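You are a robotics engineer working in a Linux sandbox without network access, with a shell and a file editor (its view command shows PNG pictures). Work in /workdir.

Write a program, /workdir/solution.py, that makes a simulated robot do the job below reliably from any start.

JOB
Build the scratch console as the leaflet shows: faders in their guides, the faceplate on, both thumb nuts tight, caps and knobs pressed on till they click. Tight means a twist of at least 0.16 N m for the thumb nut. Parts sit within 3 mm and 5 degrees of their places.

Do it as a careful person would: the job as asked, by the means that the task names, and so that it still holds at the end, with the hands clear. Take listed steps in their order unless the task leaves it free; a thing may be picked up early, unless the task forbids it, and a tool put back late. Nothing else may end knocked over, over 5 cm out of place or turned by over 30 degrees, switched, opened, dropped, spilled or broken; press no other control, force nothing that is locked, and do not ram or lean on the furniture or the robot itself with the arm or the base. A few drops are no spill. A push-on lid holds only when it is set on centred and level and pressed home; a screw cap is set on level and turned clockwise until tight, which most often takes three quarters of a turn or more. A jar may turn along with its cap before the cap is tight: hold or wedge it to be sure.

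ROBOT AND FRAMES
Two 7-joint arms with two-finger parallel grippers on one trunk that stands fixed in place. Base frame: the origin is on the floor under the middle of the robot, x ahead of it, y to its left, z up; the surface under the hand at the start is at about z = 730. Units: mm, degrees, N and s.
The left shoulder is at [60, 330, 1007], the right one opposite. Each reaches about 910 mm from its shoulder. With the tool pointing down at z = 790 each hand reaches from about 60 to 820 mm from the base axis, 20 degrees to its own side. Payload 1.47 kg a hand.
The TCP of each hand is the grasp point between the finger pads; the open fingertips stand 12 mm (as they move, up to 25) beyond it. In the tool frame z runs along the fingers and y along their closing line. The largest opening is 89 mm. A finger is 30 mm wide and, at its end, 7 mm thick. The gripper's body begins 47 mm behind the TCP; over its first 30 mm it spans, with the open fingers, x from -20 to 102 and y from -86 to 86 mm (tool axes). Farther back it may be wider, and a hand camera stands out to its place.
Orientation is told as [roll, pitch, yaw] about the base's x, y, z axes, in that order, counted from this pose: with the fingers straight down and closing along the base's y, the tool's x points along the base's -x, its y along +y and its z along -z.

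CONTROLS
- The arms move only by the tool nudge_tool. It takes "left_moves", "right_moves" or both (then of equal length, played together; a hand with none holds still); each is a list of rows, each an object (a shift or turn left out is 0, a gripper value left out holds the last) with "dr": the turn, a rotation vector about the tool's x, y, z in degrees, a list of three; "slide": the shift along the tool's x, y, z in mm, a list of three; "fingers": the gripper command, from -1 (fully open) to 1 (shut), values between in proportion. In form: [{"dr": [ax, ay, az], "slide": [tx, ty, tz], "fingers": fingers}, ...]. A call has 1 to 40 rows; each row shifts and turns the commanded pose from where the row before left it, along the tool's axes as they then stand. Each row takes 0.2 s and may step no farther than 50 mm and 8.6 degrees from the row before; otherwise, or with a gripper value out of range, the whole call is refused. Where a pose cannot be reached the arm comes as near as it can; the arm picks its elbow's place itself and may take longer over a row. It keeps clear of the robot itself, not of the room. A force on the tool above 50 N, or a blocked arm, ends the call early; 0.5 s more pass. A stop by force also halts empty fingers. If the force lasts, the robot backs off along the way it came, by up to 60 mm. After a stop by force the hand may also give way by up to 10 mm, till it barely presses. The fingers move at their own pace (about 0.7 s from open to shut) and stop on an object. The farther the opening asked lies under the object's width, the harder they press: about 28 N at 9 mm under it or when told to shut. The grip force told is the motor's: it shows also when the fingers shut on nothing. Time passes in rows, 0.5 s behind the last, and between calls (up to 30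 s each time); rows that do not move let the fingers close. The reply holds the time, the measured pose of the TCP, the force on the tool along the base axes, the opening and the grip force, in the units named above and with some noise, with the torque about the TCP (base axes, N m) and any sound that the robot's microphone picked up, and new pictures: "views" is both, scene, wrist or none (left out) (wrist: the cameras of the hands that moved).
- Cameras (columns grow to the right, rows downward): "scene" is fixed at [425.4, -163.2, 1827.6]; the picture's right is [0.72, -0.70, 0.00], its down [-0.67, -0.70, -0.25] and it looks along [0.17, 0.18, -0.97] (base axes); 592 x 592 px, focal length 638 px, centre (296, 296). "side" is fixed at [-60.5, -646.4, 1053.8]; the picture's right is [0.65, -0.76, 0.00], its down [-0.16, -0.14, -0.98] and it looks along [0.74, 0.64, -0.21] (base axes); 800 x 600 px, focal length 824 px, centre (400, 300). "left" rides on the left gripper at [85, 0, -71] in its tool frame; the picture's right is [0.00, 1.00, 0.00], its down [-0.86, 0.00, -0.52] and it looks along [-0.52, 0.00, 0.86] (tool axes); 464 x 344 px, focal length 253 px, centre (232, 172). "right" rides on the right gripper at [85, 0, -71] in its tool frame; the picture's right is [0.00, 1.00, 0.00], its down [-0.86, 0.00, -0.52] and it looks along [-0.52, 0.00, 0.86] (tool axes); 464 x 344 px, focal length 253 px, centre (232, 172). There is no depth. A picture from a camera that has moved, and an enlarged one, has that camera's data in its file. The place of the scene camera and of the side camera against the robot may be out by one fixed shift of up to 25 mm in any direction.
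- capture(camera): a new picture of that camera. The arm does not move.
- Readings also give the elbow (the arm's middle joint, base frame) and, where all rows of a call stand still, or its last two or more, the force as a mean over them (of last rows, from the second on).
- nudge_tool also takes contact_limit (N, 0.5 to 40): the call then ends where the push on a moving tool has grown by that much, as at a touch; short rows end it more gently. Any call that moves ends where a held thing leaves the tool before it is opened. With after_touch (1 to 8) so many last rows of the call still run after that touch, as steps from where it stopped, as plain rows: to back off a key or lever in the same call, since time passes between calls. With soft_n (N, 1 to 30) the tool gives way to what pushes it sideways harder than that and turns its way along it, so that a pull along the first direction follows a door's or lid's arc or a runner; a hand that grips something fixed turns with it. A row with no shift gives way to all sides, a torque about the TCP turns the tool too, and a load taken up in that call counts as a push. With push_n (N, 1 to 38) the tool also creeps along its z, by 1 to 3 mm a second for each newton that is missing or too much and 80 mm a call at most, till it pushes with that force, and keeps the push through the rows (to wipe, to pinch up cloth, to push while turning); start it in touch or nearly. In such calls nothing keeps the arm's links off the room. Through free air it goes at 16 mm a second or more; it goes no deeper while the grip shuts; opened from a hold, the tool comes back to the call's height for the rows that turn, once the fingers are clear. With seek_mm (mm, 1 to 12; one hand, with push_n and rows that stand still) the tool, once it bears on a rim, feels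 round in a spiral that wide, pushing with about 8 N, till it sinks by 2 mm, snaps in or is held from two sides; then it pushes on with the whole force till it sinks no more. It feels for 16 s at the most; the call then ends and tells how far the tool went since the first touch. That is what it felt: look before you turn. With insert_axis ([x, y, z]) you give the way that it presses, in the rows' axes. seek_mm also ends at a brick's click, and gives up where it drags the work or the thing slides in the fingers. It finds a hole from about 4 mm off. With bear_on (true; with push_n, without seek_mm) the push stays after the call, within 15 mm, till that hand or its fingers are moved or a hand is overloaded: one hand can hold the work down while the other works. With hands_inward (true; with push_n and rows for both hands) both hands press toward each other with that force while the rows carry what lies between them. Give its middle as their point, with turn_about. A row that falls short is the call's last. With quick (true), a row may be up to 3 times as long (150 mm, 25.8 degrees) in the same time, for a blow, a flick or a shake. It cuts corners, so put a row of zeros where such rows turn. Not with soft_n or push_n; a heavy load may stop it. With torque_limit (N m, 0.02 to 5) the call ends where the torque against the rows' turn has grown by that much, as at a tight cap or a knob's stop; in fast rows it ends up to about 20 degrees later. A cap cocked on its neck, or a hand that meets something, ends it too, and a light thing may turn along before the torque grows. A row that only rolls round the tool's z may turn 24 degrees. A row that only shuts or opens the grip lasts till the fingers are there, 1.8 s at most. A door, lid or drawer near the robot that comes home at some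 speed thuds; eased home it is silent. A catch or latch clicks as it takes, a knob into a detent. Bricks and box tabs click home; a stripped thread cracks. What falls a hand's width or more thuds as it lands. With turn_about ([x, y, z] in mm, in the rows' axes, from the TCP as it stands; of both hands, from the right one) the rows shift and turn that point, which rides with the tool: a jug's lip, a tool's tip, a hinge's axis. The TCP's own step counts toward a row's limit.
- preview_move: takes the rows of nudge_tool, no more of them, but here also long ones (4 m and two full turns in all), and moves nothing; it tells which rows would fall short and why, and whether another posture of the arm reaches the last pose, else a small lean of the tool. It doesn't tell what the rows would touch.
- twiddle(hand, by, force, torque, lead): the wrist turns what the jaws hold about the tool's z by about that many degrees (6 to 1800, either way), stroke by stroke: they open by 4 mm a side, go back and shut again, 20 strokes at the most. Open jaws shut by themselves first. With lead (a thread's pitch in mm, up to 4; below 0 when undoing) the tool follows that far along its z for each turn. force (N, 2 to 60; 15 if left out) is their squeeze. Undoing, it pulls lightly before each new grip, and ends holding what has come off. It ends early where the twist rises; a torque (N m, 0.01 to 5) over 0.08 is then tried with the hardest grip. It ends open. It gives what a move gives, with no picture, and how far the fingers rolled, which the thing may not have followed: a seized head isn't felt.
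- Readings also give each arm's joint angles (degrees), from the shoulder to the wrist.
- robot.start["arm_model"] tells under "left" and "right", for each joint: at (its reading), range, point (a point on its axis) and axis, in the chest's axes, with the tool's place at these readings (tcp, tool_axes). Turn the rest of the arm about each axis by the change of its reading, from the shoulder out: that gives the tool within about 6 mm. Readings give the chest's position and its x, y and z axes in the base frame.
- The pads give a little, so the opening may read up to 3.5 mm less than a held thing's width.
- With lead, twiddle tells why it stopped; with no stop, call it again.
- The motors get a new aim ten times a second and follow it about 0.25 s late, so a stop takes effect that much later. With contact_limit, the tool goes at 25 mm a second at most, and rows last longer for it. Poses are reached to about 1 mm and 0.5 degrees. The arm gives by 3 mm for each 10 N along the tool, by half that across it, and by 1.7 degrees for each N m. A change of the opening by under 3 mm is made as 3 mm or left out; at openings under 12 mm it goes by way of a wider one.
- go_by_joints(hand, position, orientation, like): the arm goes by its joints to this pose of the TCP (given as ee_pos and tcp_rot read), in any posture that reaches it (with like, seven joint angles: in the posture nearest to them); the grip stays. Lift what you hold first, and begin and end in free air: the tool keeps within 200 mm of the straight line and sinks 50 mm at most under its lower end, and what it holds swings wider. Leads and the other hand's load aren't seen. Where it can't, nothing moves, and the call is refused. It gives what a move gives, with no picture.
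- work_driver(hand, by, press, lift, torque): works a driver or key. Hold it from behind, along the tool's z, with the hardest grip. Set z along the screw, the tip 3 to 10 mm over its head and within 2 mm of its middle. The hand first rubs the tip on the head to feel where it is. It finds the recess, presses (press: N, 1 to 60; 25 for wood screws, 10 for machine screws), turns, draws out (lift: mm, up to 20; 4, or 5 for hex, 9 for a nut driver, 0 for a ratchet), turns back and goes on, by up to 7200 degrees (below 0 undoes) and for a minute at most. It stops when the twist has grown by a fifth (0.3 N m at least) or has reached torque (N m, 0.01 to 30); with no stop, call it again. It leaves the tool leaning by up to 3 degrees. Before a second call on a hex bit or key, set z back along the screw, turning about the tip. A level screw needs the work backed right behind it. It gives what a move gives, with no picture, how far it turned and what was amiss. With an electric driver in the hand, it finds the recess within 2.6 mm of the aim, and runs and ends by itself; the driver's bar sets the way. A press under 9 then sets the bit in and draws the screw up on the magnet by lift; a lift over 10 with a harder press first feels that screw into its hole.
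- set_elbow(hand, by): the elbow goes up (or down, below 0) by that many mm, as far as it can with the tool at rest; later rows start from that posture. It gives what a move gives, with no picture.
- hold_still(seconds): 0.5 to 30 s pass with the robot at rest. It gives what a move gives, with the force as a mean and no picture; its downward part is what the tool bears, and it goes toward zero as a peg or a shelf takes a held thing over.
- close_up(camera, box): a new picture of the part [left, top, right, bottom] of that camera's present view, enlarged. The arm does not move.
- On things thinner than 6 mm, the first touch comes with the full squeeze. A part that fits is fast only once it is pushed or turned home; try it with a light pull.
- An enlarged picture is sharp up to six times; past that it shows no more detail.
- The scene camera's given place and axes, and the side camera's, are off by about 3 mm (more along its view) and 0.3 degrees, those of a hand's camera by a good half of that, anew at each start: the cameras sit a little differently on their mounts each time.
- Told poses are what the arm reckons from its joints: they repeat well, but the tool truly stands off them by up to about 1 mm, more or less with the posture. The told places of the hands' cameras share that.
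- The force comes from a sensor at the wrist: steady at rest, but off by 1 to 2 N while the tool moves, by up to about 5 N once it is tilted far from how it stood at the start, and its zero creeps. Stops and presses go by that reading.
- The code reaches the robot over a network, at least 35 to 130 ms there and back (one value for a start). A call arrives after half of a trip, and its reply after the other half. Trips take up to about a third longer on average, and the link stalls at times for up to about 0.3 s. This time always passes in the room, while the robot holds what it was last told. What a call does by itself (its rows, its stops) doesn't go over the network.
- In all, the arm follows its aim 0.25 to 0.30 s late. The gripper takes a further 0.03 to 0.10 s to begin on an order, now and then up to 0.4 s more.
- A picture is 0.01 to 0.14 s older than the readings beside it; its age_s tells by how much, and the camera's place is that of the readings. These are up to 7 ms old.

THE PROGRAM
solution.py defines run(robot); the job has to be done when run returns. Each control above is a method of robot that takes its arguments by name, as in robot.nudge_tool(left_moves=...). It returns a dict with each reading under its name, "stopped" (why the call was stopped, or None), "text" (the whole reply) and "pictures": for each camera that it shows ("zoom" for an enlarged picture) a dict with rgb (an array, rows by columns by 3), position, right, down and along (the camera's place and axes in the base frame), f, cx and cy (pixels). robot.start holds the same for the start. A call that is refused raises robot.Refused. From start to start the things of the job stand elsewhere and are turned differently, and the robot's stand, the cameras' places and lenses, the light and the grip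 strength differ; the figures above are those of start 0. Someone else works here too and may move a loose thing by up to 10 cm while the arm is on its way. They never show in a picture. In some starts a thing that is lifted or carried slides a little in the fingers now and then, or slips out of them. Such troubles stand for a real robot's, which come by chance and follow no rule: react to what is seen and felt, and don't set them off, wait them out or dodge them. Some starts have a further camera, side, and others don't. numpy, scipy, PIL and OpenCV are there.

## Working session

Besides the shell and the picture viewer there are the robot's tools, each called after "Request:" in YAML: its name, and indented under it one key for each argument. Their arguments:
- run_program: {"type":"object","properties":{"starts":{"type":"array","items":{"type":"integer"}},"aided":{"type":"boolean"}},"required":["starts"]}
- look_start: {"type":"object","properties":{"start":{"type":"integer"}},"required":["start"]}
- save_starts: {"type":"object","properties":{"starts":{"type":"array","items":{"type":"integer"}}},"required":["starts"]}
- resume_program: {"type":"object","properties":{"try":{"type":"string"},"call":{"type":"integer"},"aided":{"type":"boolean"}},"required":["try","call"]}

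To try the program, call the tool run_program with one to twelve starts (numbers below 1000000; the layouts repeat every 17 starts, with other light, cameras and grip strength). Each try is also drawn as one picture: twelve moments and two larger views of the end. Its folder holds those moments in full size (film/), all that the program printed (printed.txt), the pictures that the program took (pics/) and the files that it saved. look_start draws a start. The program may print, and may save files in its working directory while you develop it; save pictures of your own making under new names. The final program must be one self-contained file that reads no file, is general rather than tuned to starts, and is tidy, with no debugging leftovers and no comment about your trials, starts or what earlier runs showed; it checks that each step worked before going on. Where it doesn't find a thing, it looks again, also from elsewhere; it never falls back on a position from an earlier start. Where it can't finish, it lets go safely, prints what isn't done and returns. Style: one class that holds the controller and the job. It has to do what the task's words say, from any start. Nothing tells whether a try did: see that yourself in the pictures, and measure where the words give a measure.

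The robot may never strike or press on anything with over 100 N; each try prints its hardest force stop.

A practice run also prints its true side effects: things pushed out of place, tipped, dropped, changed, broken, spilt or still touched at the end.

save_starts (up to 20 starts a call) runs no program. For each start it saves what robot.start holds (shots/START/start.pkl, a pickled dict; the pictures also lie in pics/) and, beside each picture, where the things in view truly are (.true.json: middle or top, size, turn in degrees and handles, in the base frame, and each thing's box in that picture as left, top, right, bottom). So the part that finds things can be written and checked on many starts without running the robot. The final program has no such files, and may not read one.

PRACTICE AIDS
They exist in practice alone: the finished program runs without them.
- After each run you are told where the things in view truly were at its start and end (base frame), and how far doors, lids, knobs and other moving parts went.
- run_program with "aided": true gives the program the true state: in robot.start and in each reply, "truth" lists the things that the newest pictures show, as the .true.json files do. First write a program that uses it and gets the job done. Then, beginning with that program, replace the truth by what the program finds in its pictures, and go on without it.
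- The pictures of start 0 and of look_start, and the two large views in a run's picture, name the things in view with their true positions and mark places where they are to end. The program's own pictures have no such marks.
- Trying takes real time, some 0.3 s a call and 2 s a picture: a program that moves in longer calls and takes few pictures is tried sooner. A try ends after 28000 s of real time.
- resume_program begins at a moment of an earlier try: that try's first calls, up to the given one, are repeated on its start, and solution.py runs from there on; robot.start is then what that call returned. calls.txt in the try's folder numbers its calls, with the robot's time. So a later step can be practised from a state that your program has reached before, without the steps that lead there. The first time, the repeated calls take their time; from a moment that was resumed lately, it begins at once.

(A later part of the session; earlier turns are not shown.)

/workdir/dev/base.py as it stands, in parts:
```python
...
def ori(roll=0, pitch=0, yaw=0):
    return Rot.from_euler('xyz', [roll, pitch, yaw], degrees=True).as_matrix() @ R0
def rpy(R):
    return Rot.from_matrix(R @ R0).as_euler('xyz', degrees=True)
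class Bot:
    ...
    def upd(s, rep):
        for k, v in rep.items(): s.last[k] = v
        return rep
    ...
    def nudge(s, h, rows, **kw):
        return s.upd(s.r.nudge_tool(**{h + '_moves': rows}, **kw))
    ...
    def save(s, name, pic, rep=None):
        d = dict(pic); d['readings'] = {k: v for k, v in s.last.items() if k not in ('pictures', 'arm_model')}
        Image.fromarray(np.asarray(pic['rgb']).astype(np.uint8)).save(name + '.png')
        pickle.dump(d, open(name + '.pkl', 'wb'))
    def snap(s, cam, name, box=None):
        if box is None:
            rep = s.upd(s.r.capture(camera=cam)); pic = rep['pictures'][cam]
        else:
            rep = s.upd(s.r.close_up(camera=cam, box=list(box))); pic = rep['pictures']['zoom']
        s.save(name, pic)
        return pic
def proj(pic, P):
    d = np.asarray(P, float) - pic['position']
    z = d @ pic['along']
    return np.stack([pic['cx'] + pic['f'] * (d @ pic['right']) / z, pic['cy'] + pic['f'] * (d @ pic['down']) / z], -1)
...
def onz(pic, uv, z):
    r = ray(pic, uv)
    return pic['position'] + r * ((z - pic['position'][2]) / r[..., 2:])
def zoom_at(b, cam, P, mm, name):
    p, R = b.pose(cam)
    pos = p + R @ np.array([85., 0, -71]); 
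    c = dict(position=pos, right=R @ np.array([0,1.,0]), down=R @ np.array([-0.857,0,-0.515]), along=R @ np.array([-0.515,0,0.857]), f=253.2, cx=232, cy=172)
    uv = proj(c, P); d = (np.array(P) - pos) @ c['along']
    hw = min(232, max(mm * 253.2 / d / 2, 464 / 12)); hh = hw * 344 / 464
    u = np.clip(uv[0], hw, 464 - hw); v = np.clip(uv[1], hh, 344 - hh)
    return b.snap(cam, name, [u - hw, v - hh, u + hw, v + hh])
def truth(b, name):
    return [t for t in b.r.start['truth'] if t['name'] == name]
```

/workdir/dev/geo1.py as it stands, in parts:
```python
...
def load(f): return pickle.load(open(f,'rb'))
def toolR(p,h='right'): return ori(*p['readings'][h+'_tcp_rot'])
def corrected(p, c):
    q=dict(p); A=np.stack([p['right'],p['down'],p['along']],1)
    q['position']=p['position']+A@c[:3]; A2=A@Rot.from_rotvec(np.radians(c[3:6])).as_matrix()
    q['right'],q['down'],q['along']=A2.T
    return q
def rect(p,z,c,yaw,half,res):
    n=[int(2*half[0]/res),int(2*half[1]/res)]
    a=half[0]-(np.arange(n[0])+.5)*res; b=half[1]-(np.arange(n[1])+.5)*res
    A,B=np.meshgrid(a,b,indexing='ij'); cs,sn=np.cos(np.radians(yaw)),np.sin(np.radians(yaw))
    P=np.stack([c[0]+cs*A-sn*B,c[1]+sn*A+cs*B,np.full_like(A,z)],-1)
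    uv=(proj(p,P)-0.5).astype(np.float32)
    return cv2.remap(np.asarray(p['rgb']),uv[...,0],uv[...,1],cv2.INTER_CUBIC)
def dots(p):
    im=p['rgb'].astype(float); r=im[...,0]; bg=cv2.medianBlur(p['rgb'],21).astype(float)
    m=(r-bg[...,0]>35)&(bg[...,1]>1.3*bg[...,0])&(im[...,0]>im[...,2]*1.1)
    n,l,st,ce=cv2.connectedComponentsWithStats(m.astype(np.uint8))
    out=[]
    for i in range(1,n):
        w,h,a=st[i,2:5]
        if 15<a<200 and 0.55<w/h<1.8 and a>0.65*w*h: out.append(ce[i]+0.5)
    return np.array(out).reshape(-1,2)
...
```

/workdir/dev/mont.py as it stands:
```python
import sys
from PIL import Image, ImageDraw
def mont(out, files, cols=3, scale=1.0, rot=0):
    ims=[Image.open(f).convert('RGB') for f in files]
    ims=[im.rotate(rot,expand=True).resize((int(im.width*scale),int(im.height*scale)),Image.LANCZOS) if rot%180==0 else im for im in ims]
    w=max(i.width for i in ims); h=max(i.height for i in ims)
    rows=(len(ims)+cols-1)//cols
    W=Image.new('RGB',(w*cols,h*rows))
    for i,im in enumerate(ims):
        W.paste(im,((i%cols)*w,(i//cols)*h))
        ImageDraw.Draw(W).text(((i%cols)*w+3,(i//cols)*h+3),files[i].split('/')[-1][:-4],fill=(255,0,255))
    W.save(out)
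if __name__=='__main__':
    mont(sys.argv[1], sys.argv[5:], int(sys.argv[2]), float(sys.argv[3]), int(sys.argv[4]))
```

```bash
cd /workdir; cat > dev/geo2.py <<'EOF'
import sys; sys.path.insert(0,'dev')
from geo1 import *
D='runs/004_start14/'
ps=[load(D+'v%d_%d.pkl'%(k,i)) for k in range(4) for i in range(6)]
ds=[dots(p) for p in ps]
v=np.concatenate([[i//6]*len(d) for i,d in enumerate(ds)])
for z in np.arange(764,782,2.):
    P=np.concatenate([onz(p,d,z) for p,d in zip(ps,ds) if len(d)])
    out=[]
    for a,b in ((0,1),(1,2),(2,3),(3,0),(0,2),(1,3)):
        d=(P[v==a][:,None]-P[v==b][None])[...,:2].reshape(-1,2); d=d[np.hypot(*d.T)<12]
        n=np.array([len(x) for x in cKDTree(d).query_ball_point(d,0.7)]); out.append((int(n.max()),d[n.argmax()].round(1).tolist()))
    print(z,out)
EOF
python3 dev/geo2.py
```

```text
764.0 [(142, [6.2, 1.8]), (118, [1.5, -6.2]), (104, [-6.0, -1.8]), (134, [-1.5, 6.1]), (134, [7.5, -4.5]), (119, [-4.5, -8.0])]
766.0 [(142, [5.3, 1.0]), (119, [0.7, -5.3]), (104, [-5.2, -1.0]), (134, [-0.7, 5.3]), (134, [5.8, -4.5]), (119, [-4.5, -6.2])]
768.0 [(142, [4.4, 0.1]), (119, [-0.1, -4.4]), (104, [-4.3, -0.2]), (134, [0.2, 4.4]), (134, [4.2, -4.4]), (119, [-4.5, -4.5])]
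770.0 [(142, [3.5, -0.7]), (119, [-1.0, -3.5]), (104, [-3.4, 0.7]), (134, [1.0, 3.5]), (134, [2.5, -4.3]), (119, [-4.4, -2.8])]
772.0 [(142, [2.6, -1.6]), (119, [-1.8, -2.6]), (104, [-2.6, 1.5]), (134, [1.8, 2.6]), (134, [0.8, -4.3]), (119, [-4.4, -1.0])]
774.0 [(142, [1.8, -2.4]), (119, [-2.6, -1.7]), (104, [-1.7, 2.3]), (134, [2.7, 1.7]), (134, [-0.9, -4.3]), (119, [-4.4, 0.7])]
776.0 [(142, [1.0, -3.3]), (119, [-3.5, -0.9]), (104, [-0.8, 3.2]), (134, [3.5, 0.9]), (134, [-2.6, -4.2]), (119, [-4.3, 2.4])]
778.0 [(142, [0.1, -4.1]), (119, [-4.4, 0.0]), (104, [0.2, 4.0]), (134, [4.4, -0.0]), (134, [-4.3, -4.2]), (119, [-4.3, 4.2])]
780.0 [(142, [-0.8, -5.0]), (119, [-5.2, 0.9]), (104, [1.1, 4.9]), (134, [5.2, -0.9]), (134, [-6.0, -4.1]), (119, [-4.2, 5.9])]
```

```bash
cd /workdir; cat > dev/e4.py <<'EOF'
def go(b, h, p, R):
    az = np.degrees(np.arctan2(p[1] + (330 if h == 'right' else -330), p[0] - 60))
    yaw = rpy(R)[2]
    if h == 'right':
        j7 = (-181 + az - yaw + 180) % 360 - 180; like = [az, 30, 0, 90, 0, 60, j7]
    else:
        j7 = (-181 - az + yaw + 180) % 360 - 180; like = [-az, 30, 0, 90, 0, 60, j7]
    b.upd(b.r.go_by_joints(hand=h, position=list(map(float, p)), orientation=rpy(R).tolist(), like=like))
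    show(b, h, 'go %s %s' % (np.round(p, 1), rpy(R).round(1)))
    b.upd(b.r.hold_still(seconds=0.6)); show(b, h, '   hold')
def show(b, h, s):
    L = b.last; print(s, L[h + '_ee_pos'], L[h + '_tcp_rot'], L[h + '_joint angles'], L['clock'], L['stopped'])
def run(robot):
    b = Bot(robot)
    c = np.array(truth(b, 'console chassis')[0]['centre']); c[2] = 0
    go(b, 'left', [400, 400, 1070], ori(0,0,90))
    go(b, 'right', c + [0, 0, 950], ori(0,0,-90))
    print(b.last['text'])
    rep = robot.capture(camera='right'); print(rep.keys(), rep['text'])
    rep = robot.close_up(camera='right', box=[0,0,100,50]); print(rep.keys(), rep['text'], rep['pictures']['zoom']['rgb'].shape, rep['pictures']['zoom']['f'])
    rep = robot.close_up(camera='right', box=[10.3,20.7,60.4,120.2]); print(rep.keys(), rep['text'], {k:(v if k!='rgb' else v.shape) for k,v in rep['pictures']['zoom'].items()})
    for d in ([40,0,0],[0.5,0,0],[0.3,0,0],[0,-0.3,0],[0,0,0.3],[-40,0,0]):
        b.nudge('right', [dict(slide=d)]); show(b, 'right', str(d))
        for i in range(2): b.nudge('right', [dict()]); show(b, 'right', '  zero')
    print(robot.preview_move(right_moves=[dict(slide=[300,0,0])]))
    k = 0
    for yaw, off, z in ((-20, (-30,0), 900), (-90, (0,30), 880), (-180, (30,0), 900), (-270, (0,-30), 880), (-270, (30,30), 960), (-200, (-70,0), 880), (-90, (-30,-60), 870), (-20, (70,-20), 870)):
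        go(b, 'right', c + [off[0], off[1], z], ori(0, 0, yaw))
        b.snap('right', 'v%d' % k)
        for i, P in enumerate([(-85,0,780),(0,-55,780),(0,55,780),(80,0,800),(110,-85,800),(-110,85,800)]):
            zoom_at(b, 'right', c + P, 130 if i < 4 else 70, 'v%d_%d' % (k, i))
        k += 1
    for k, (name, mm) in enumerate((('channel fader', 120), ('crossfader', 130), ('channel fader cap', 50), ('thumb nut', 50), ('master knob', 50))):
        t = truth(b, name)[0]; P = np.array(t['centre']); print(t)
        for i, yaw in enumerate((-40, -130, -220, -310)):
            R = ori(0, 0, yaw)
            go(b, 'right', np.r_[P[:2], 850] + R[:, 0] * (-40 if i % 2 else 25), R)
            zoom_at(b, 'right', P, mm, 'p%d_%d' % (k, i))
    P = np.array(truth(b, 'faceplate')[0]['centre'])
    go(b, 'right', [400, -400, 1000], ori(0,0,-90))
    for i, (yaw, z) in enumerate(((20, 900), (110, 860), (200, 900), (290, 860))):
        go(b, 'left', np.r_[P[:2], z], ori(0, 0, yaw))
        b.snap('left', 'f%d' % i)
        for j, d in enumerate(((0,0),(60,60),(60,-60),(-60,60),(-60,-60))):
            zoom_at(b, 'left', P + [d[0], d[1], -8], 170, 'f%d_%d' % (i, j))
EOF
cat dev/base.py dev/e4.py > solution.py
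```

```text
(no output)
```

Request:
run_program:
  starts: [9]
  aided: true

```text
start 9: the program ran to its end; ended at 171 s after 192 calls; force stops 0; side effects: none; picture: runs/005_start9/film.png
truly, at the start (base frame, mm): channel fader middle [425.0, -326.0, 751.0], turned 134.0 degrees; channel fader middle [534.0, -412.0, 751.0], turned -46.0 degrees; crossfader middle [631.0, -349.0, 751.0], turned 44.0 degrees; faceplate middle [389.0, 192.0, 740.0], turned 84.0 degrees; channel fader cap middle [456.0, -479.0, 736.0], turned 55.0 degrees; channel fader cap middle [520.0, -272.0, 736.0], turned -55.0 degrees; crossfader cap middle [612.0, -519.0, 736.0], turned -168.0 degrees; thumb nut middle [398.0, -121.0, 739.0], turned -134.0 degrees; thumb nut middle [449.0, -251.0, 739.0], turned -24.0 degrees; filter knob middle [416.0, -29.0, 740.0], turned 37.0 degrees; master knob middle [617.0, -476.0, 740.0], turned -114.0 degrees; filter knob middle [782.0, -290.0, 740.0], turned -87.0 degrees; console chassis middle [580.0, -50.0, 773.0], turned -90.0 degrees
truly, at the end (base frame, mm): channel fader middle [425.0, -326.0, 751.0], turned 134.0 degrees; channel fader middle [534.0, -412.0, 751.0], turned -46.0 degrees; crossfader middle [631.0, -349.0, 751.0], turned 44.0 degrees; faceplate middle [389.0, 192.0, 740.0], turned 84.0 degrees; channel fader cap middle [456.0, -479.0, 736.0], turned 55.0 degrees; channel fader cap middle [520.0, -272.0, 736.0], turned -55.0 degrees; crossfader cap middle [612.0, -519.0, 736.0], turned -168.0 degrees; thumb nut middle [398.0, -121.0, 739.0], turned -134.0 degrees; thumb nut middle [449.0, -251.0, 739.0], turned -24.0 degrees; filter knob middle [416.0, -29.0, 740.0], turned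 37.0 degrees; master knob middle [617.0, -476.0, 740.0], turned -114.0 degrees; filter knob middle [782.0, -290.0, 740.0], turned -87.0 degrees; console chassis middle [580.0, -50.0, 773.0], turned -90.0 degrees
[0.1, -0.1, 50.0] [55.4, 3.8, -22.2, 133.9, 2.4, 42.5, 161.6] 126.4 None
   hold [423.6, -90.3, 849.7] [0.1, -0.1, 50.1] [55.4, 3.8, -22.2, 133.9, 2.4, 42.5, 161.5] 127.5 None
{'name': 'master knob', 'centre': [617.0, -476.0, 740.0], 'size': [21.0, 21.0, 20.0], 'yaw': -114.0, 'tilt': 0, 'foot_top_z': [730.0, 750.0]}
go [ 597.8 -459.9  850. ] [  0.   0. -40.] [598.1, -460.4, 850.3] [-0.1, 0.1, -39.9] [-24.3, 23.9, 12.0, 106.0, -6.2, 50.9, -149.6] 134.5 None
   hold [598.2, -460.3, 850.3] [-0.1, 0.1, -39.9] [-24.3, 23.9, 11.9, 106.0, -6.2, 50.9, -149.5] 135.6 None
go [ 591.3 -506.6  850. ] [   0.    0. -130.] [591.0, -506.7, 850.0] [-0.1, 0.1, -130.0] [-26.5, 24.7, 9.1, 104.5, -4.7, 51.3, -65.3] 138.2 None
   hold [591.0, -506.7, 850.0] [-0.1, 0.0, -129.8] [-26.5, 24.7, 9.1, 104.5, -4.7, 51.3, -65.4] 139.3 None
go [ 636.2 -492.1  850. ] [  0.   0. 140.] [636.5, -492.2, 849.8] [0.1, 0.0, 140.0] [-14.9, 31.5, -1.0, 93.4, 0.5, 55.1, 24.0] 142.0 None
   hold [636.3, -492.4, 849.9] [0.1, 0.0, 140.1] [-14.9, 31.5, -1.0, 93.4, 0.5, 55.1, 23.8] 143.2 None
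go [ 642.7 -445.4  850. ] [ 0.  0. 50.] [642.6, -445.5, 850.0] [0.0, -0.1, 50.1] [-7.0, 30.6, -5.1, 95.0, 3.3, 54.5, 116.6] 146.0 None
   hold [642.5, -445.5, 849.9] [0.0, -0.1, 50.2] [-7.0, 30.6, -5.1, 95.0, 3.3, 54.5, 116.5] 147.1 None
go [ 400 -400 1000] [  0.   0. -90.] [399.4, -399.8, 1000.2] [0.2, 0.0, -89.9] [-9.0, -25.4, -2.3, 135.9, -1.0, 69.3, -100.8] 152.3 None
   hold [399.5, -399.9, 1000.2] [0.1, 0.0, -90.0] [-9.1, -25.4, -2.3, 135.8, -1.0, 69.4, -100.7] 153.4 None
go [389. 192. 900.] [ 0.  0. 20.] [388.5, 192.0, 899.5] [0.0, 0.0, 20.1] [42.7, -17.7, -19.5, 145.9, -7.5, 51.1, -131.1] 155.2 None
   hold [388.9, 191.8, 899.8] [-0.2, 0.0, 20.2] [42.7, -17.8, -19.5, 145.9, -7.4, 51.0, -131.1] 156.4 None
go [389. 192. 860.] [  0.   0. 110.] [389.0, 192.0, 859.6] [0.1, -0.1, 110.0] [26.7, -11.9, -4.0, 148.9, -1.2, 43.1, -46.4] 159.6 None
   hold [388.9, 191.9, 859.9] [0.1, 0.0, 109.8] [26.7, -12.0, -4.0, 148.9, -1.2, 43.0, -46.5] 160.7 None
go [389. 192. 900.] [   0.    0. -160.] [388.9, 192.5, 899.7] [0.0, -0.2, -159.9] [15.2, -16.7, 7.3, 145.7, 2.9, 51.1, 40.4] 164.1 None
   hold [388.9, 192.1, 899.8] [0.0, -0.2, -160.0] [15.2, -16.7, 7.3, 145.7, 2.9, 51.1, 40.4] 165.4 None
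go [389. 192. 860.] [  0.   0. -70.] [389.2, 191.9, 859.5] [-0.1, 0.2, -69.9] [3.0, -12.5, 20.0, 148.8, 6.1, 43.3, 128.2] 168.7 None
   hold [389.3, 191.9, 859.8] [0.0, 0.2, -70.0] [3.0, -12.5, 20.0, 148.8, 6.1, 43.3, 128.1] 169.8 None
```

```bash
cd /workdir; head -c 9000 runs/005_start9/printed.txt
```

```text
go [ 400  400 1070] [ 0.  0. 90.] [399.7, 400.5, 1070.6] [-0.2, 0.0, 90.2] [-10.3, -25.7, -1.2, 124.7, -0.4, 80.9, -101.1] 1.7 None
   hold [399.8, 400.4, 1070.4] [-0.1, -0.2, 89.8] [-10.2, -25.7, -1.1, 124.7, -0.6, 80.9, -101.3] 2.8 None
go [580. -50. 950.] [  0.   0. -90.] [580.0, -49.3, 950.2] [0.0, 0.0, -89.8] [27.4, 24.3, 1.1, 87.6, -0.4, 68.1, -61.6] 5.1 None
   hold [579.5, -49.4, 950.3] [-0.1, 0.0, -89.9] [27.6, 24.2, 1.0, 87.7, -0.4, 68.2, -61.5] 6.3 None
clock: 6.3
left_ee_pos: [399.9, 400.1, 1070.5]
left_tcp_rot: [-0.1, -0.2, 89.8]
left_ft_force: [0.2, -0.1, 0.0]
left_mean force: [-0.01, 0.04, -0.03]
left_torque: [0.01, 0.03, 0.0]
left_opening: 88.8
left_finger_force: 0.0
left_joint angles: [-10.2, -25.7, -1.1, 124.7, -0.6, 80.9, -101.3]
left_elbow: [-19.0, 317.0, 1294.0]
right_ee_pos: [579.5, -49.4, 950.3]
right_tcp_rot: [-0.1, 0.0, -89.9]
right_ft_force: [0.2, 0.3, 0.3]
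right_mean force: [0.14, 0.09, 0.34]
right_torque: [-0.06, 0.02, 0.0]
right_opening: 88.8
right_finger_force: 0.1
right_joint angles: [27.6, 24.2, 1.0, 87.7, -0.4, 68.2, -61.5]
right_elbow: [209.0, -250.8, 1253.0]
chest position: [-0.0, 0.1, 1007.2]
chest axes: [[1.0, 0.0, 0.0], [0.0, 1.0, 0.0], [0.0, 0.0, 1.0]]
dict_keys(['stopped', 'text', 'taken', 'truth', 'pictures']) taken
dict_keys(['stopped', 'text', '4.64 times; it has an f, cx and cy of its own', 'truth', 'pictures']) 4.64 times; it has an f, cx and cy of its own (344, 464, 3) 1175.1
dict_keys(['stopped', 'text', '3.46 times; it has an f, cx and cy of its own', 'truth', 'pictures']) 3.46 times; it has an f, cx and cy of its own {'position': array([ 580.4,   35.1, 1020.9]), 'right': array([ 1.e+00, -3.e-04, -9.e-04]), 'down': array([ 1.000e-04, -8.554e-01,  5.180e-01]), 'along': array([-0.001 , -0.518 , -0.8554]), 'f': 875.6, 'cx': 802.1, 'cy': 523.1, 'age_s': 0.042, 'rgb': (344, 464, 3)}
[40, 0, 0] [580.7, -11.2, 949.7] [-0.1, -0.1, -90.1] [30.1, 28.6, 2.0, 81.1, -1.0, 70.4, -57.8] 7.2 None
  zero [579.8, -9.7, 949.6] [-0.1, 0.0, -89.9] [30.1, 28.6, 2.1, 81.2, -1.0, 70.3, -57.8] 8.0 None
  zero [579.7, -9.7, 949.6] [-0.1, 0.0, -89.9] [30.1, 28.6, 2.1, 81.2, -1.0, 70.3, -57.8] 8.8 None
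[0.5, 0, 0] [579.7, -9.7, 949.6] [-0.1, 0.0, -89.9] [30.1, 28.6, 2.1, 81.2, -1.0, 70.3, -57.8] 9.6 None
  zero [579.8, -9.7, 949.6] [-0.1, 0.0, -89.9] [30.1, 28.6, 2.1, 81.2, -1.0, 70.3, -57.8] 10.4 None
  zero [579.7, -9.7, 949.6] [-0.1, 0.0, -89.9] [30.1, 28.6, 2.1, 81.2, -1.0, 70.3, -57.8] 11.2 None
[0.3, 0, 0] [579.8, -9.7, 949.6] [-0.1, 0.0, -90.0] [30.1, 28.6, 2.1, 81.2, -1.0, 70.3, -57.8] 11.9 None
  zero [579.8, -9.7, 949.6] [-0.1, 0.0, -89.9] [30.1, 28.6, 2.1, 81.2, -1.0, 70.3, -57.8] 12.7 None
  zero [579.8, -9.7, 949.6] [-0.1, 0.0, -89.9] [30.1, 28.6, 2.1, 81.2, -1.0, 70.3, -57.8] 13.5 None
[0, -0.3, 0] [579.8, -9.7, 949.6] [-0.1, 0.0, -89.9] [30.1, 28.6, 2.1, 81.2, -1.0, 70.3, -57.8] 14.3 None
  zero [579.8, -9.7, 949.6] [-0.1, 0.0, -89.9] [30.1, 28.6, 2.1, 81.2, -1.0, 70.3, -57.8] 15.1 None
  zero [579.8, -9.7, 949.6] [-0.1, 0.0, -89.9] [30.1, 28.6, 2.1, 81.2, -1.0, 70.3, -57.8] 15.9 None
[0, 0, 0.3] [579.8, -9.7, 949.6] [-0.1, 0.0, -89.9] [30.1, 28.6, 2.1, 81.2, -1.0, 70.3, -57.8] 16.7 None
  zero [579.8, -9.7, 949.6] [-0.1, 0.0, -89.9] [30.1, 28.6, 2.1, 81.2, -1.0, 70.3, -57.8] 17.5 None
  zero [579.8, -9.7, 949.6] [-0.1, 0.0, -89.9] [30.1, 28.6, 2.1, 81.2, -1.0, 70.3, -57.8] 18.2 None
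[-40, 0, 0] [579.4, -48.5, 949.9] [-0.1, 0.0, -89.9] [27.2, 24.3, 1.5, 87.6, -0.6, 68.2, -61.2] 19.8 None
  zero [579.5, -48.6, 949.9] [-0.1, 0.0, -89.9] [27.2, 24.3, 1.5, 87.6, -0.6, 68.2, -61.2] 21.4 None
  zero [579.5, -48.6, 949.9] [-0.1, 0.0, -89.9] [27.2, 24.3, 1.5, 87.6, -0.6, 68.2, -61.2] 22.2 None
{'stopped': None, 'text': 'right hand would fall short: row 1 (row 1: the arm is stretched; short by 115.0 mm and 0.0 degrees; no clear posture reaches the last pose from here; it does with the tool turned by [21.0, -21.0, 0.0] degrees about the base axes)', 'right hand would fall short': 'row 1 (row 1: the arm is stretched; short by 115.0 mm and 0.0 degrees; no clear posture reaches the last pose from here; it does with the tool turned by [21.0, -21.0, 0.0] degrees about the base axes)', 'truth': [{'name': 'channel fader', 'centre': [425.0, -326.0, 751.0], 'size': [24.0, 78.0, 43.0], 'yaw': 134.0, 'tilt': 0, 'foot_top_z': [730.0, 773.0]}, {'name': 'channel fader', 'centre': [534.0, -412.0, 751.0], 'size': [24.0, 78.0, 43.0], 'yaw': -46.0, 'tilt': 0, 'foot_top_z': [730.0, 773.0]}, {'name': 'crossfader', 'centre': [631.0, -349.0, 751.0], 'size': [28.0, 92.0, 43.0], 'yaw': 44.0, 'tilt': 0, 'foot_top_z': [730.0, 773.0]}, {'name': 'faceplate', 'centre': [389.0, 192.0, 740.0], 'size': [200.0, 250.0, 20.0], 'yaw': 84.0, 'tilt': 0, 'foot_top_z': [730.0, 750.0]}, {'name': 'channel fader cap', 'centre': [456.0, -479.0, 736.0], 'size': [22.0, 12.0, 19.0], 'yaw': 55.0, 'tilt': 90, 'foot_top_z': [730.0, 742.0]}, {'name': 'channel fader cap', 'centre': [520.0, -272.0, 736.0], 'size': [22.0, 12.0, 19.0], 'yaw': -55.0, 'tilt': 90, 'foot_top_z': [730.0, 742.0]}, {'name': 'crossfader cap', 'centre': [612.0, -519.0, 736.0], 'size': [22.0, 12.0, 19.0], 'yaw': -168.0, 'tilt': 90, 'foot_top_z':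 [730.0, 742.0]}, {'name': 'thumb nut', 'centre': [398.0, -121.0, 739.0], 'size': [24.0, 24.0, 18.0], 'yaw': -134.0, 'tilt': 0, 'foot_top_z': [730.0, 748.0]}, {'name': 'thumb nut', 'centre': [449.0, -251.0, 739.0], 'size': [24.0, 24.0, 18.0], 'yaw': -24.0, 'tilt': 0, 'foot_top_z': [730.0, 748.0]}, {'name': 'filter knob', 'centre': [416.0, -29.0, 740.0], 'size': [21.0, 21.0, 20.0], 'yaw': 37.0, 'tilt': 0, 'foot_top_z': [730.0, 750.0]}, {'name': 'master knob', 'centre': [617.0, -476.0, 740.0], 'size': [21.0, 21.0, 20.0], 'yaw': -114.0, 'tilt': 0, 'foot_top_z': [730.0, 750.0]}, {'name': 'filter knob', 'centre': [782.0, -290.0, 740.0], 'size': [21.0, 21.0, 20.0], 'yaw': -87.0, 'tilt': 0, 'foot_top_z': [730.0, 750.0]}, {'name': 'console chassis', 'centre': [580.0, -50.0, 773.0], 'size': [200.0, 250.0, 86.0], 'yaw': -90.0, 'tilt': 0, 'foot_top_z': [730.0, 816.0]}, {'name': 'console leaflet', 'centre': [888.0, 10.0, 863.0], 'size': [420.0, 193.0, 265.0], 'yaw': -93.0, 'tilt': 0, 'foot_top_z': [730.0, 995.0]}], 'pictures': {}}
go [550. -50. 900.] [  0.   0. -20.] [550.1, -49.7, 900.0] [-0.2, 0.0, -19.8] [26.3, 21.7, 4.1, 99.9, -1.9, 58.6, -129.2] 24.4 None
   hold [550.1, -49.8, 900.0] [-0.2, 0.0, -19.9] [26.3, 21.7, 4.0, 99.9, -1.9, 58.6, -129.1] 25.5 None
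go [580. -20. 880.] [  0.   0. -90.] [579.8, -19.9, 879.7] [0.0, -0.2, -89.9] [32.3, 30.8, -1.8, 89.5, 0.9, 60.0, -59.7] 28.6 None
   hold [579.7, -20.2, 879.8] [0.0, -0.2, -89.8] [32.3, 30.7, -1.7, 89.5, 0.9, 59.9, -59.8] 29.8 None
go [610. -50. 900.] [   0.    0. -180.] [610.3, -50.4, 900.2] [0.1, 0.0, 179.8] [28.0, 32.0, -1.4, 84.0, 0.8, 64.0, 26.7] 33.2 None
   hold [610.3, -50.4, 900.2] [0.1, 0.0, 179.9] [28.0, 32.0, -1.4, 84.0, 0.7, 64.0, 26.6] 34.4 None
go [580. -80. 880.] [ 0.  0. 90.] [579.7, -80.3, 880.3] [0.0, 0.0, 90.1] [31.8, 25.2, -7.2, 98.2, 3.7, 56.7, 113.2] 37.9 None
   hold [579.8, -80.2, 880.1] [0.0, 0.0, 90.2] [31.8, 25.3, -7.1, 98.2, 3.7, 56.7, 113.1] 39.0 None
go [610. -20. 960.] [ 0.  0. 90.] [610.1, -19.6, 959.8] [0.0, 0.0, 90.1] [33.7, 33.4, -6.2, 72.1, 3.5, 74.6, 117.4] 41.3 None
   hold [610.0, -19.8, 959.8] [0.0, 0.0, 90.2] [33.6, 33.4, -6.2, 72.2, 3.5, 74.5, 117.4] 42.5 None
go [510. -50. 880.] [  0.   0. 160.] [509.5, -50.0, 880.2] [0.1, 0.0, 160.1] [35.9, 16.7, -4.3, 110.6, 1.5, 52.9, 50.8] 45.7 None
   hold [509.9, -50.0, 880.2] [0.1, 0.0, 160.0] [35.9, 16.8, -4.3, 110.4, 1.5, 52.9, 50.9] 46.8 None
go [ 550. -110.  870.] [  0.   0. -90.] [549.5, -110.1, 870.4] [0.2, -0.2, -89.9] [16.5, 18.8, 8.5, 109.6, -3.8, 51.8, -63.2] 50.8 None
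   hold [549.4, -110.2, 870.4] [0.2, -0.2, -90.0] [16.5, 18.8, 8.4, 109.6, -3.8, 51.8, -63.1] 51.9 None
go [650. -70. 870.] [  0.   0. -20.] [650.1, -70.0, 869.6] [0.2, 0.1, -20.1] [22.3, 39.7, 2.0, 76.7, -1.1, 63.6, -135.6] 55.1 None
   hold [650.1, -70.1, 869.9] [0.2, 0.1, -20.2] [22.3, 39.6, 2.0, 76.8, -1.1, 63.5, -135.5] 56.3 None
{'name': 'channel fader', 'centre': [425.0, -326.0, 751.0], 'size': [24.0, 78.0, 43.0], 'yaw': 134.0, 'tilt': 0, 'foot_top_z': [730.0, 773.0]}
go [ 405.8 -309.9  850. ] [  0.   0. -40.] [405.3, -309.9, 849.7] [0.1, 0.1, -40.1] [18.2, -13.0, -15.3, 151.6, -5.0, 41.1, -132.9] 59.5 None
   hold [405.7, -309.8, 850.1] [0.0, 0.1, -40.0] [18.2, -13.0, -15.3, 151.5, -5.0, 41.2, -132.9] 60.6 None
go [ 399.3 -356.6  850. ] [   0.    0. -130.] [399.2, -356.3, 849.7] [0.1, -0.1, -130.0] [3.4, -14.0, -8.0, 152.8, -3.2, 41.1, -51.9] 63.1 None
   hold [399.3, -356.2, 849.8] [0.1, -0.1, -129.9] [3.5, -14.0, -8.1, 152.8, -3.2, 41.1, -52.0] 64.2 None
go [ 444.2 -342.1  850. ] [  0.   0. 140.] [444.4, -341.8, 849.7] [0.3, 0.0, 140.2] [-3.6, -5.3, 1.9, 144.1, 0.0, 41.4, 38.2] 66.9 None
   hold [444.3, -342.0, 849.7] [0.3, 0.0, 140.1] [-3.6, -5.3, 1.9, 144.1, 0.0, 41.4, 38.2] 68.0 None
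go [ 450.7 -295.4  850. ] [ 0.  0. 50.] [450
```

```bash
cd /workdir; cat > dev/geo2.py <<'EOF'
import sys; sys.path.insert(0,'dev')
from geo1 import *
np.set_printoptions(suppress=True,linewidth=150)
D='runs/005_start9/'
ps=[load(D+'v%d_%d.pkl'%(k,i)) for k in range(8) for i in range(4)]
ds=[dots(p) for p in ps]
v=np.concatenate([[i//4]*len(d) for i,d in enumerate(ds)])
x=np.r_[np.zeros(6),773.,0]
def cor(p,x):
    q=corrected(p,x); q['f']=p['f']*(1+x[7]/100); return q
def pts(x): return np.concatenate([onz(cor(p,x),d,x[6]) for p,d in zip(ps,ds) if len(d)])
P=pts(x); prs=[]
for a in range(8):
  for b in range(a):
    ia,ib=np.nonzero(v==a)[0],np.nonzero(v==b)[0]
    I,J=np.meshgrid(ia,ib,indexing='ij'); I=I.ravel();J=J.ravel(); d=(P[I]-P[J])[:,:2]; k=np.hypot(*d.T)<12; I,J,d=I[k],J[k],d[k]
    if len(d)<5: continue
    nb=cKDTree(d).query_ball_point(d,0.9); best=max(nb,key=len)
    if len(best)>12: prs+=list(zip(I[best],J[best]))
pr=np.array(prs); print(len(pr))
for freef in (0,1):
    def res(x):
        P=pts(x); return np.r_[(P[pr[:,0]]-P[pr[:,1]])[:,:2].ravel(), x[:3]*0.3, x[3:6]*1, x[7]*(1 if freef else 1000)]
    s=least_squares(res,x,loss='soft_l1',f_scale=0.3); x=s.x; print(x.round(2),np.median(abs(s.fun)))
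    r=s.fun[:2*len(pr)].reshape(-1,2)
    print([ (r[v[pr[:,0]]==a].sum(0)-r[v[pr[:,1]]==a].sum(0)).__truediv__(((v[pr[:,0]]==a)|(v[pr[:,1]]==a)).sum()).round(2).tolist() for a in range(8)])
    if not freef: np.save('tmp/cal9.npy',x)
for k in range(8):
    p=ps[k*4]; R=toolR(p); print((p['position']-p['readings']['right_ee_pos']-R@[85,0,-71]).round(2), (R.T@p['along']).round(4),(R.T@p['right']).round(4))
EOF
python3 dev/geo2.py
```

```text
0Traceback (most recent call last):
  File "/workdir/dev/geo2.py", line 24, in <module>
    s=least_squares(res,x,loss='soft_l1',f_scale=0.3); x=s.x; print(x.round(2),np.median(abs(s.fun)))
    return func(*args, **kwargs)
    vector_fun = VectorFunction(
        fun_wrapped,
    ...<6 lines>...
        workers=workers
    )
    self._update_fun()
    ~~~~~~~~~~~~~~~~^^
    self.f = self.fun_wrapped(xp_copy(self.x))
             ~~~~~~~~~~~~~~~~^^^^^^^^^^^^^^^^^
    return np.atleast_1d(self.fun(x))
                         ~~~~~~~~^^^
    return self.f(x, *self.args, **self.kwargs)
           ~~~~~~^^^^^^^^^^^^^^^^^^^^^^^^^^^^^^
  File "/workdir/dev/geo2.py", line 23, in res
    P=pts(x); return np.r_[(P[pr[:,0]]-P[pr[:,1]])[:,:2].ravel(), x[:3]*0.3, x[3:6]*1, x[7]*(1 if freef else 1000)]
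                              ~~^^^^^
IndexError: too many indices for array: array is 1-dimensional, but 2 were indexed
```

```bash
cd /workdir/runs/005_start9; python3 ../../dev/mont.py ../../tmp/m.png 4 1 180 v1_0.png v1_1.png v1_3.png v2_4.png  p0_0.png p0_1.png p1_0.png p2_0.png p2_1.png p3_0.png p4_0.png f1.png
```

```text
(no output)
```

View /workdir/tmp/m.png

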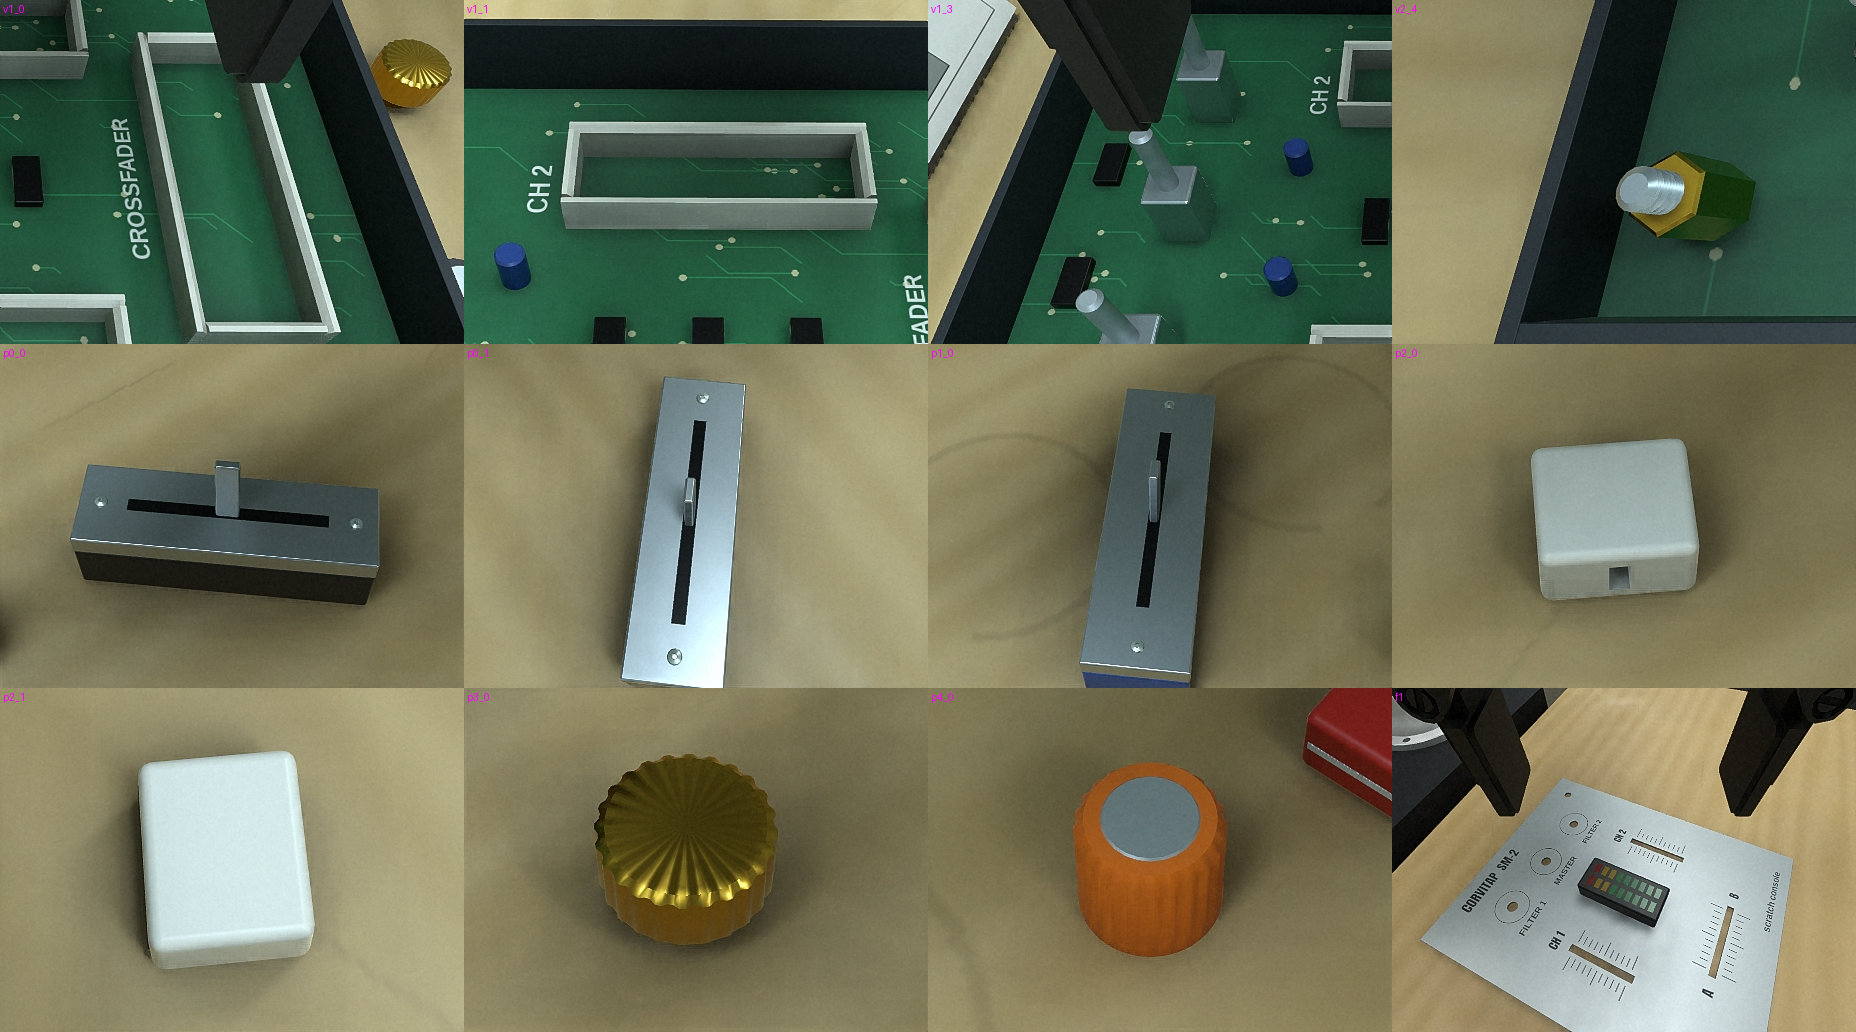

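```bash
cd /workdir; sed -i 's/&(im\[...,0\]>im\[...,2\]\*1.1)//' dev/geo1.py; python3 dev/geo2.py
```

```text
2272
[ -0.71   0.36  -0.57   0.11  -0.15  -0.14 773.96   0.  ] 0.1031603537634993
[[0.03, 0.05], [-0.15, 0.01], [0.02, -0.18], [0.08, 0.11], [0.02, -0.06], [0.06, -0.04], [-0.13, 0.0], [0.11, 0.11]]
[ -0.73   0.2   -0.73   0.11  -0.14  -0.15 773.64   0.23] 0.09849472945329296
[[0.03, 0.05], [-0.14, 0.01], [0.02, -0.19], [0.07, 0.1], [0.02, -0.02], [0.07, -0.05], [-0.12, 0.01], [0.09, 0.1]]
[ 0.84 -0.17  0.  ] [-0.5176 -0.0009  0.8556] [-0.0009  1.      0.0005]
[ 0.7  -0.15 -0.5 ] [-0.5178 -0.0012  0.8554] [-0.0022  1.      0.0002]
[ 0.7  -0.08 -0.3 ] [-0.5173  0.0005  0.8559] [-0.0009  1.     -0.0012]
[ 0.8 -0.  -0.2] [-0.5168 -0.0017  0.8561] [-0.0021  1.      0.0007]
[ 0.6 -0.1 -0.3] [-0.5166 -0.0015  0.8562] [-0.0019  1.      0.0006]
[ 0.98 -0.04 -0.2 ] [-0.5174  0.0001  0.8558] [-0.0015  1.     -0.001 ]
[ 0.85 -0.15 -0.4 ] [-0.5181 -0.0002  0.8553] [-0.0007  1.     -0.0002]
[ 0.74 -0.07 -0.25] [-0.5179 -0.0007  0.8555] [-0.0013  1.      0.0002]
```

```bash
cd /workdir; cat > dev/geo3.py <<'EOF'
import sys; sys.path.insert(0,'dev')
from geo1 import *
np.set_printoptions(suppress=True,linewidth=170,precision=2)
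cal=np.load('tmp/cal9.npy'); D='runs/005_start9/'
def L(n,c=cal): return corrected(load(D+n+'.pkl'),c)
def match(p,P,T,rng):
    im=p.setdefault('im',cv2.GaussianBlur(np.sqrt(p['rgb'].astype(np.float32)+10),(0,0),0.9))
    uv=proj(p,P); t=proj(p,P+T*0.1)-uv; t/=np.linalg.norm(t,axis=1,keepdims=True)+1e-12; n=np.stack([t[:,1],-t[:,0]],1)
    d=(P-p['position'])@p['along']; r=max(2,np.median(rng*p['f']/d)); s=np.arange(-np.ceil(r)-1,np.ceil(r)+1.01,0.5)
    prof=0
    for o in (-1.5,0,1.5):
        q=(uv[:,None]+s[None,:,None]*n[:,None]+o*t[:,None]-0.5).astype(np.float32); prof=prof+cv2.remap(im,q[...,0],q[...,1],cv2.INTER_LINEAR)/3
    g=np.linalg.norm(prof[:,2:]-prof[:,:-2],axis=2); s=s[1:-1]
    pk=(g[:,1:-1]>=g[:,2:])&(g[:,1:-1]>g[:,:-2]); sc=g[:,1:-1]*pk*np.exp(-0.5*(s[1:-1]/r)**2*2); k=sc.argmax(1)+1; i=np.arange(len(k))
    a,b,c=g[i,k-1],g[i,k],g[i,k+1]; off=s[k]+0.25*(a-c)/np.minimum(a-2*b+c,-1e-6)
    ok=(sc.max(1)>0.25)&(uv[:,0]>3)&(uv[:,0]<461)&(uv[:,1]>3)&(uv[:,1]<341)&(d>0)
    return uv+off[:,None]*n,n,ok,d/p['f']
def fit(ps,model,x,rngs=(3,2,1.2,0.7,0.5),prior=0.01):
    x0=x=np.array(x,float)
    for rng in rngs:
        M=[]
        for p in ps:
            P,T,vis=model(x,p['position']); m,n,ok,sc=match(p,P,T,rng); M.append((m,n,ok&vis,sc))
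        def res(x): return np.concatenate([(((proj(p,model(x,p['position'])[0])-m)*n).sum(1)*sc)[ok] for p,(m,n,ok,sc) in zip(ps,M)]+[(x-x0)*prior])
        s=least_squares(res,x,loss='cauchy',f_scale=rng/4); x=s.x
    print(x,'n',len(s.fun),'med %.3f'%np.median(abs(s.fun)),'in %.2f'%np.mean(abs(s.fun)<0.2)); return x
def draw(ps,model,x,out='tmp/m.png',cols=4,sc=1):
    ims=[]
    for p in ps:
        im=cv2.resize(p['rgb'],None,fx=sc,fy=sc,interpolation=cv2.INTER_CUBIC); P,T,vis=model(x,p['position'])
        for u,v in proj(p,P[vis])*sc:
            if 0<=u<im.shape[1] and 0<=v<im.shape[0]: im[int(v),int(u)]=(255,0,255)
        ims.append(im)
    while len(ims)%cols: ims.append(ims[0]*0)
    Image.fromarray(np.vstack([np.hstack(ims[i:i+cols]) for i in range(0,len(ims),cols)])).save(out)
def seg(a,b,n=20,vis=True):
    a,b=np.array(a,float),np.array(b,float); t=np.linspace(0.12,0.88,n)[:,None]
    return a+(b-a)*t,np.tile((b-a)/np.linalg.norm(b-a),(n,1)),np.full(n,bool(vis))
def cat(l): return [np.concatenate(k) for k in zip(*l)]
def rz(a): return Rot.from_euler('z',a,degrees=True).as_matrix()
def place(m,c,yaw): R=rz(yaw); return m[0]@R.T+[c[0],c[1],0],m[1]@R.T,m[2]
def local(cam,c,yaw): return rz(yaw).T@(cam-[c[0],c[1],0])
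def circ(c,r,n=40,vis=None):
    a=np.linspace(0,2*np.pi,n,endpoint=False); u=np.stack([np.cos(a),np.sin(a),0*a],1)
    return np.array(c)+r*u,np.stack([-u[:,1],u[:,0],0*a],1),np.ones(n,bool) if vis is None else vis(u)
def rectedges(a,b,z,vis=(1,1,1,1),n=20):
    return [seg((a,-b,z),(a,b,z),n,vis[0]),seg((a,b,z),(-a,b,z),n,vis[1]),seg((-a,b,z),(-a,-b,z),n,vis[2]),seg((-a,-b,z),(a,-b,z),n,vis[3])]
def facing(cam,a,b): return np.array([cam[0]>a,cam[1]>b,cam[0]<-a,cam[1]<-b])
EOF
cat > dev/g4.py <<'EOF'
from geo3 import *
ims=[]
for z in (774,784,798):
    acc=[rect(L('v%d'%k),z,(580,-50),0,(140,115),0.4) for k in (0,2,4)]
    ims.append(np.mean(acc,0).astype(np.uint8))
Image.fromarray(np.hstack(ims)).save('tmp/m.png')
EOF
PYTHONPATH=dev python3 dev/g4.py
```

```text
Traceback (most recent call last):
  File "/workdir/dev/g4.py", line 1, in <module>
    from geo3 import *
  File "/workdir/dev/geo3.py", line 2, in <module>
    from geo1 import *
  File "/workdir/dev/geo1.py", line 2, in <module>
    from base import *
  File "/workdir/dev/base.py", line 1, in <module>
    import numpy as np, cv2, pickle, json, time
ModuleNotFoundError: No module named 'cv2'
```

View /workdir/tmp/m.png

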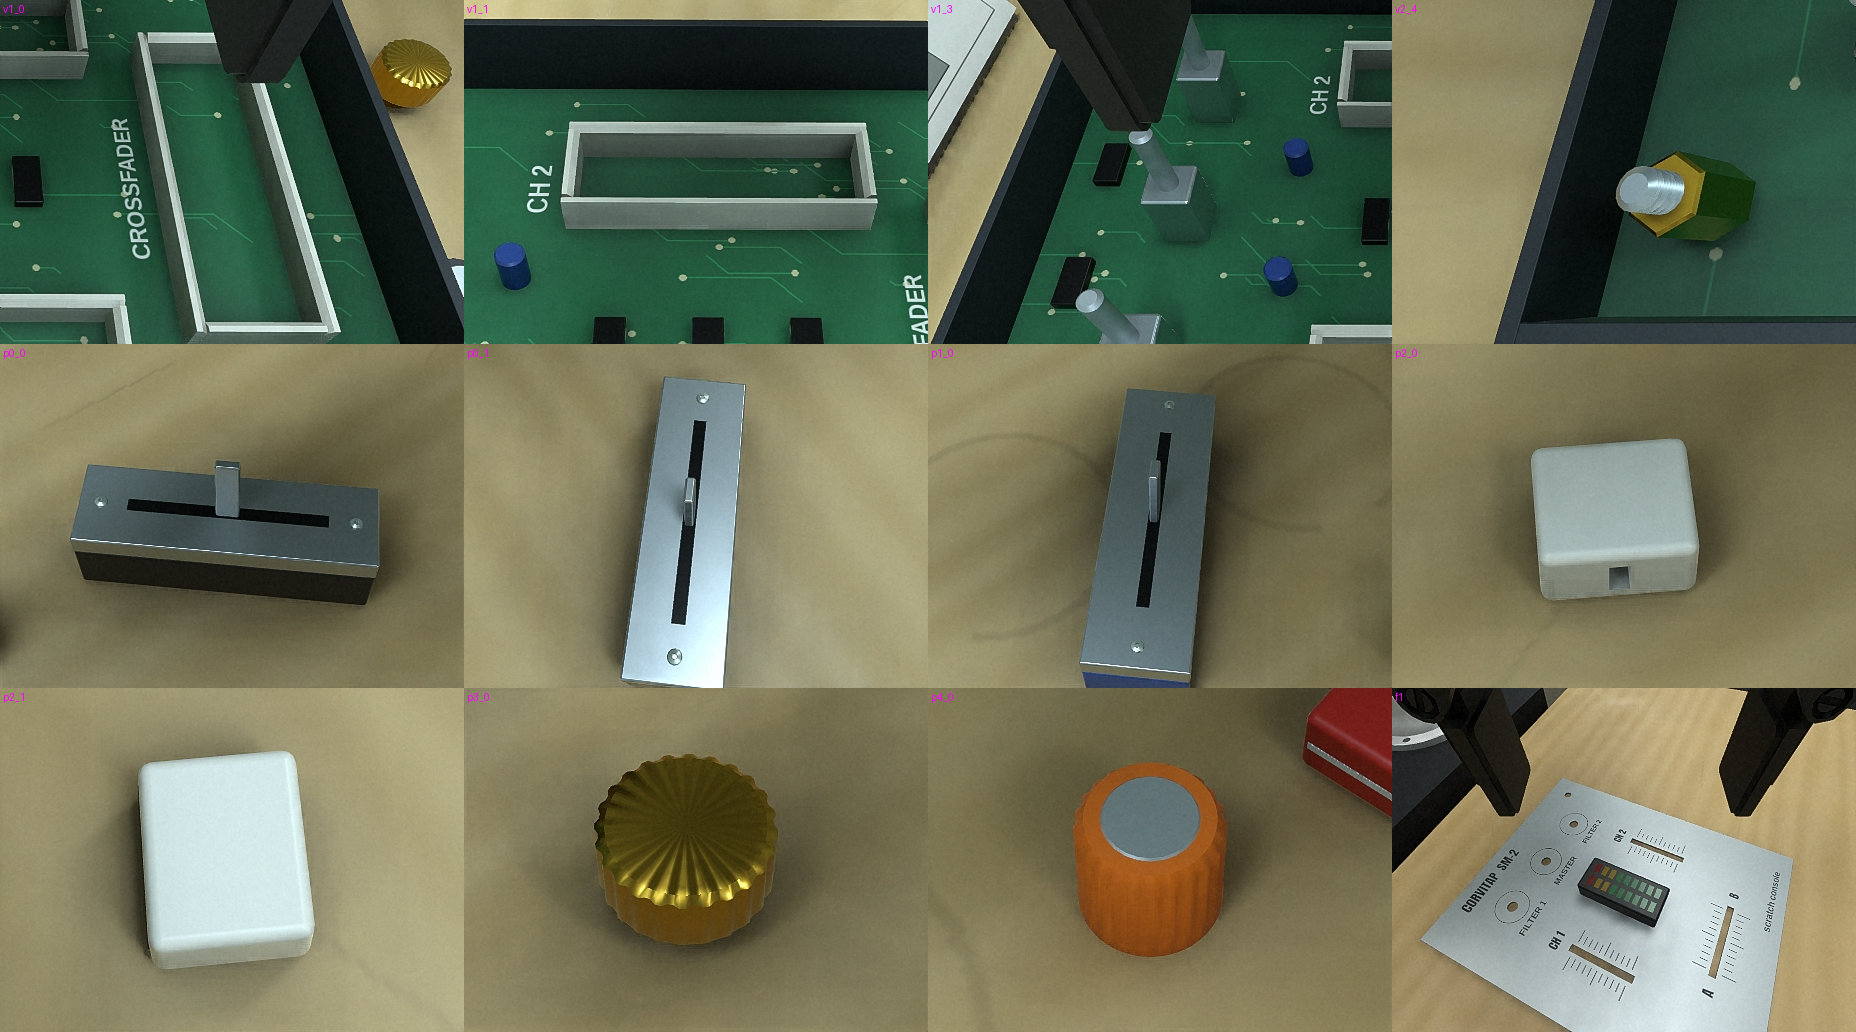

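```bash
cd /workdir; python3 dev/g4.py
```

```text
(no output)
```

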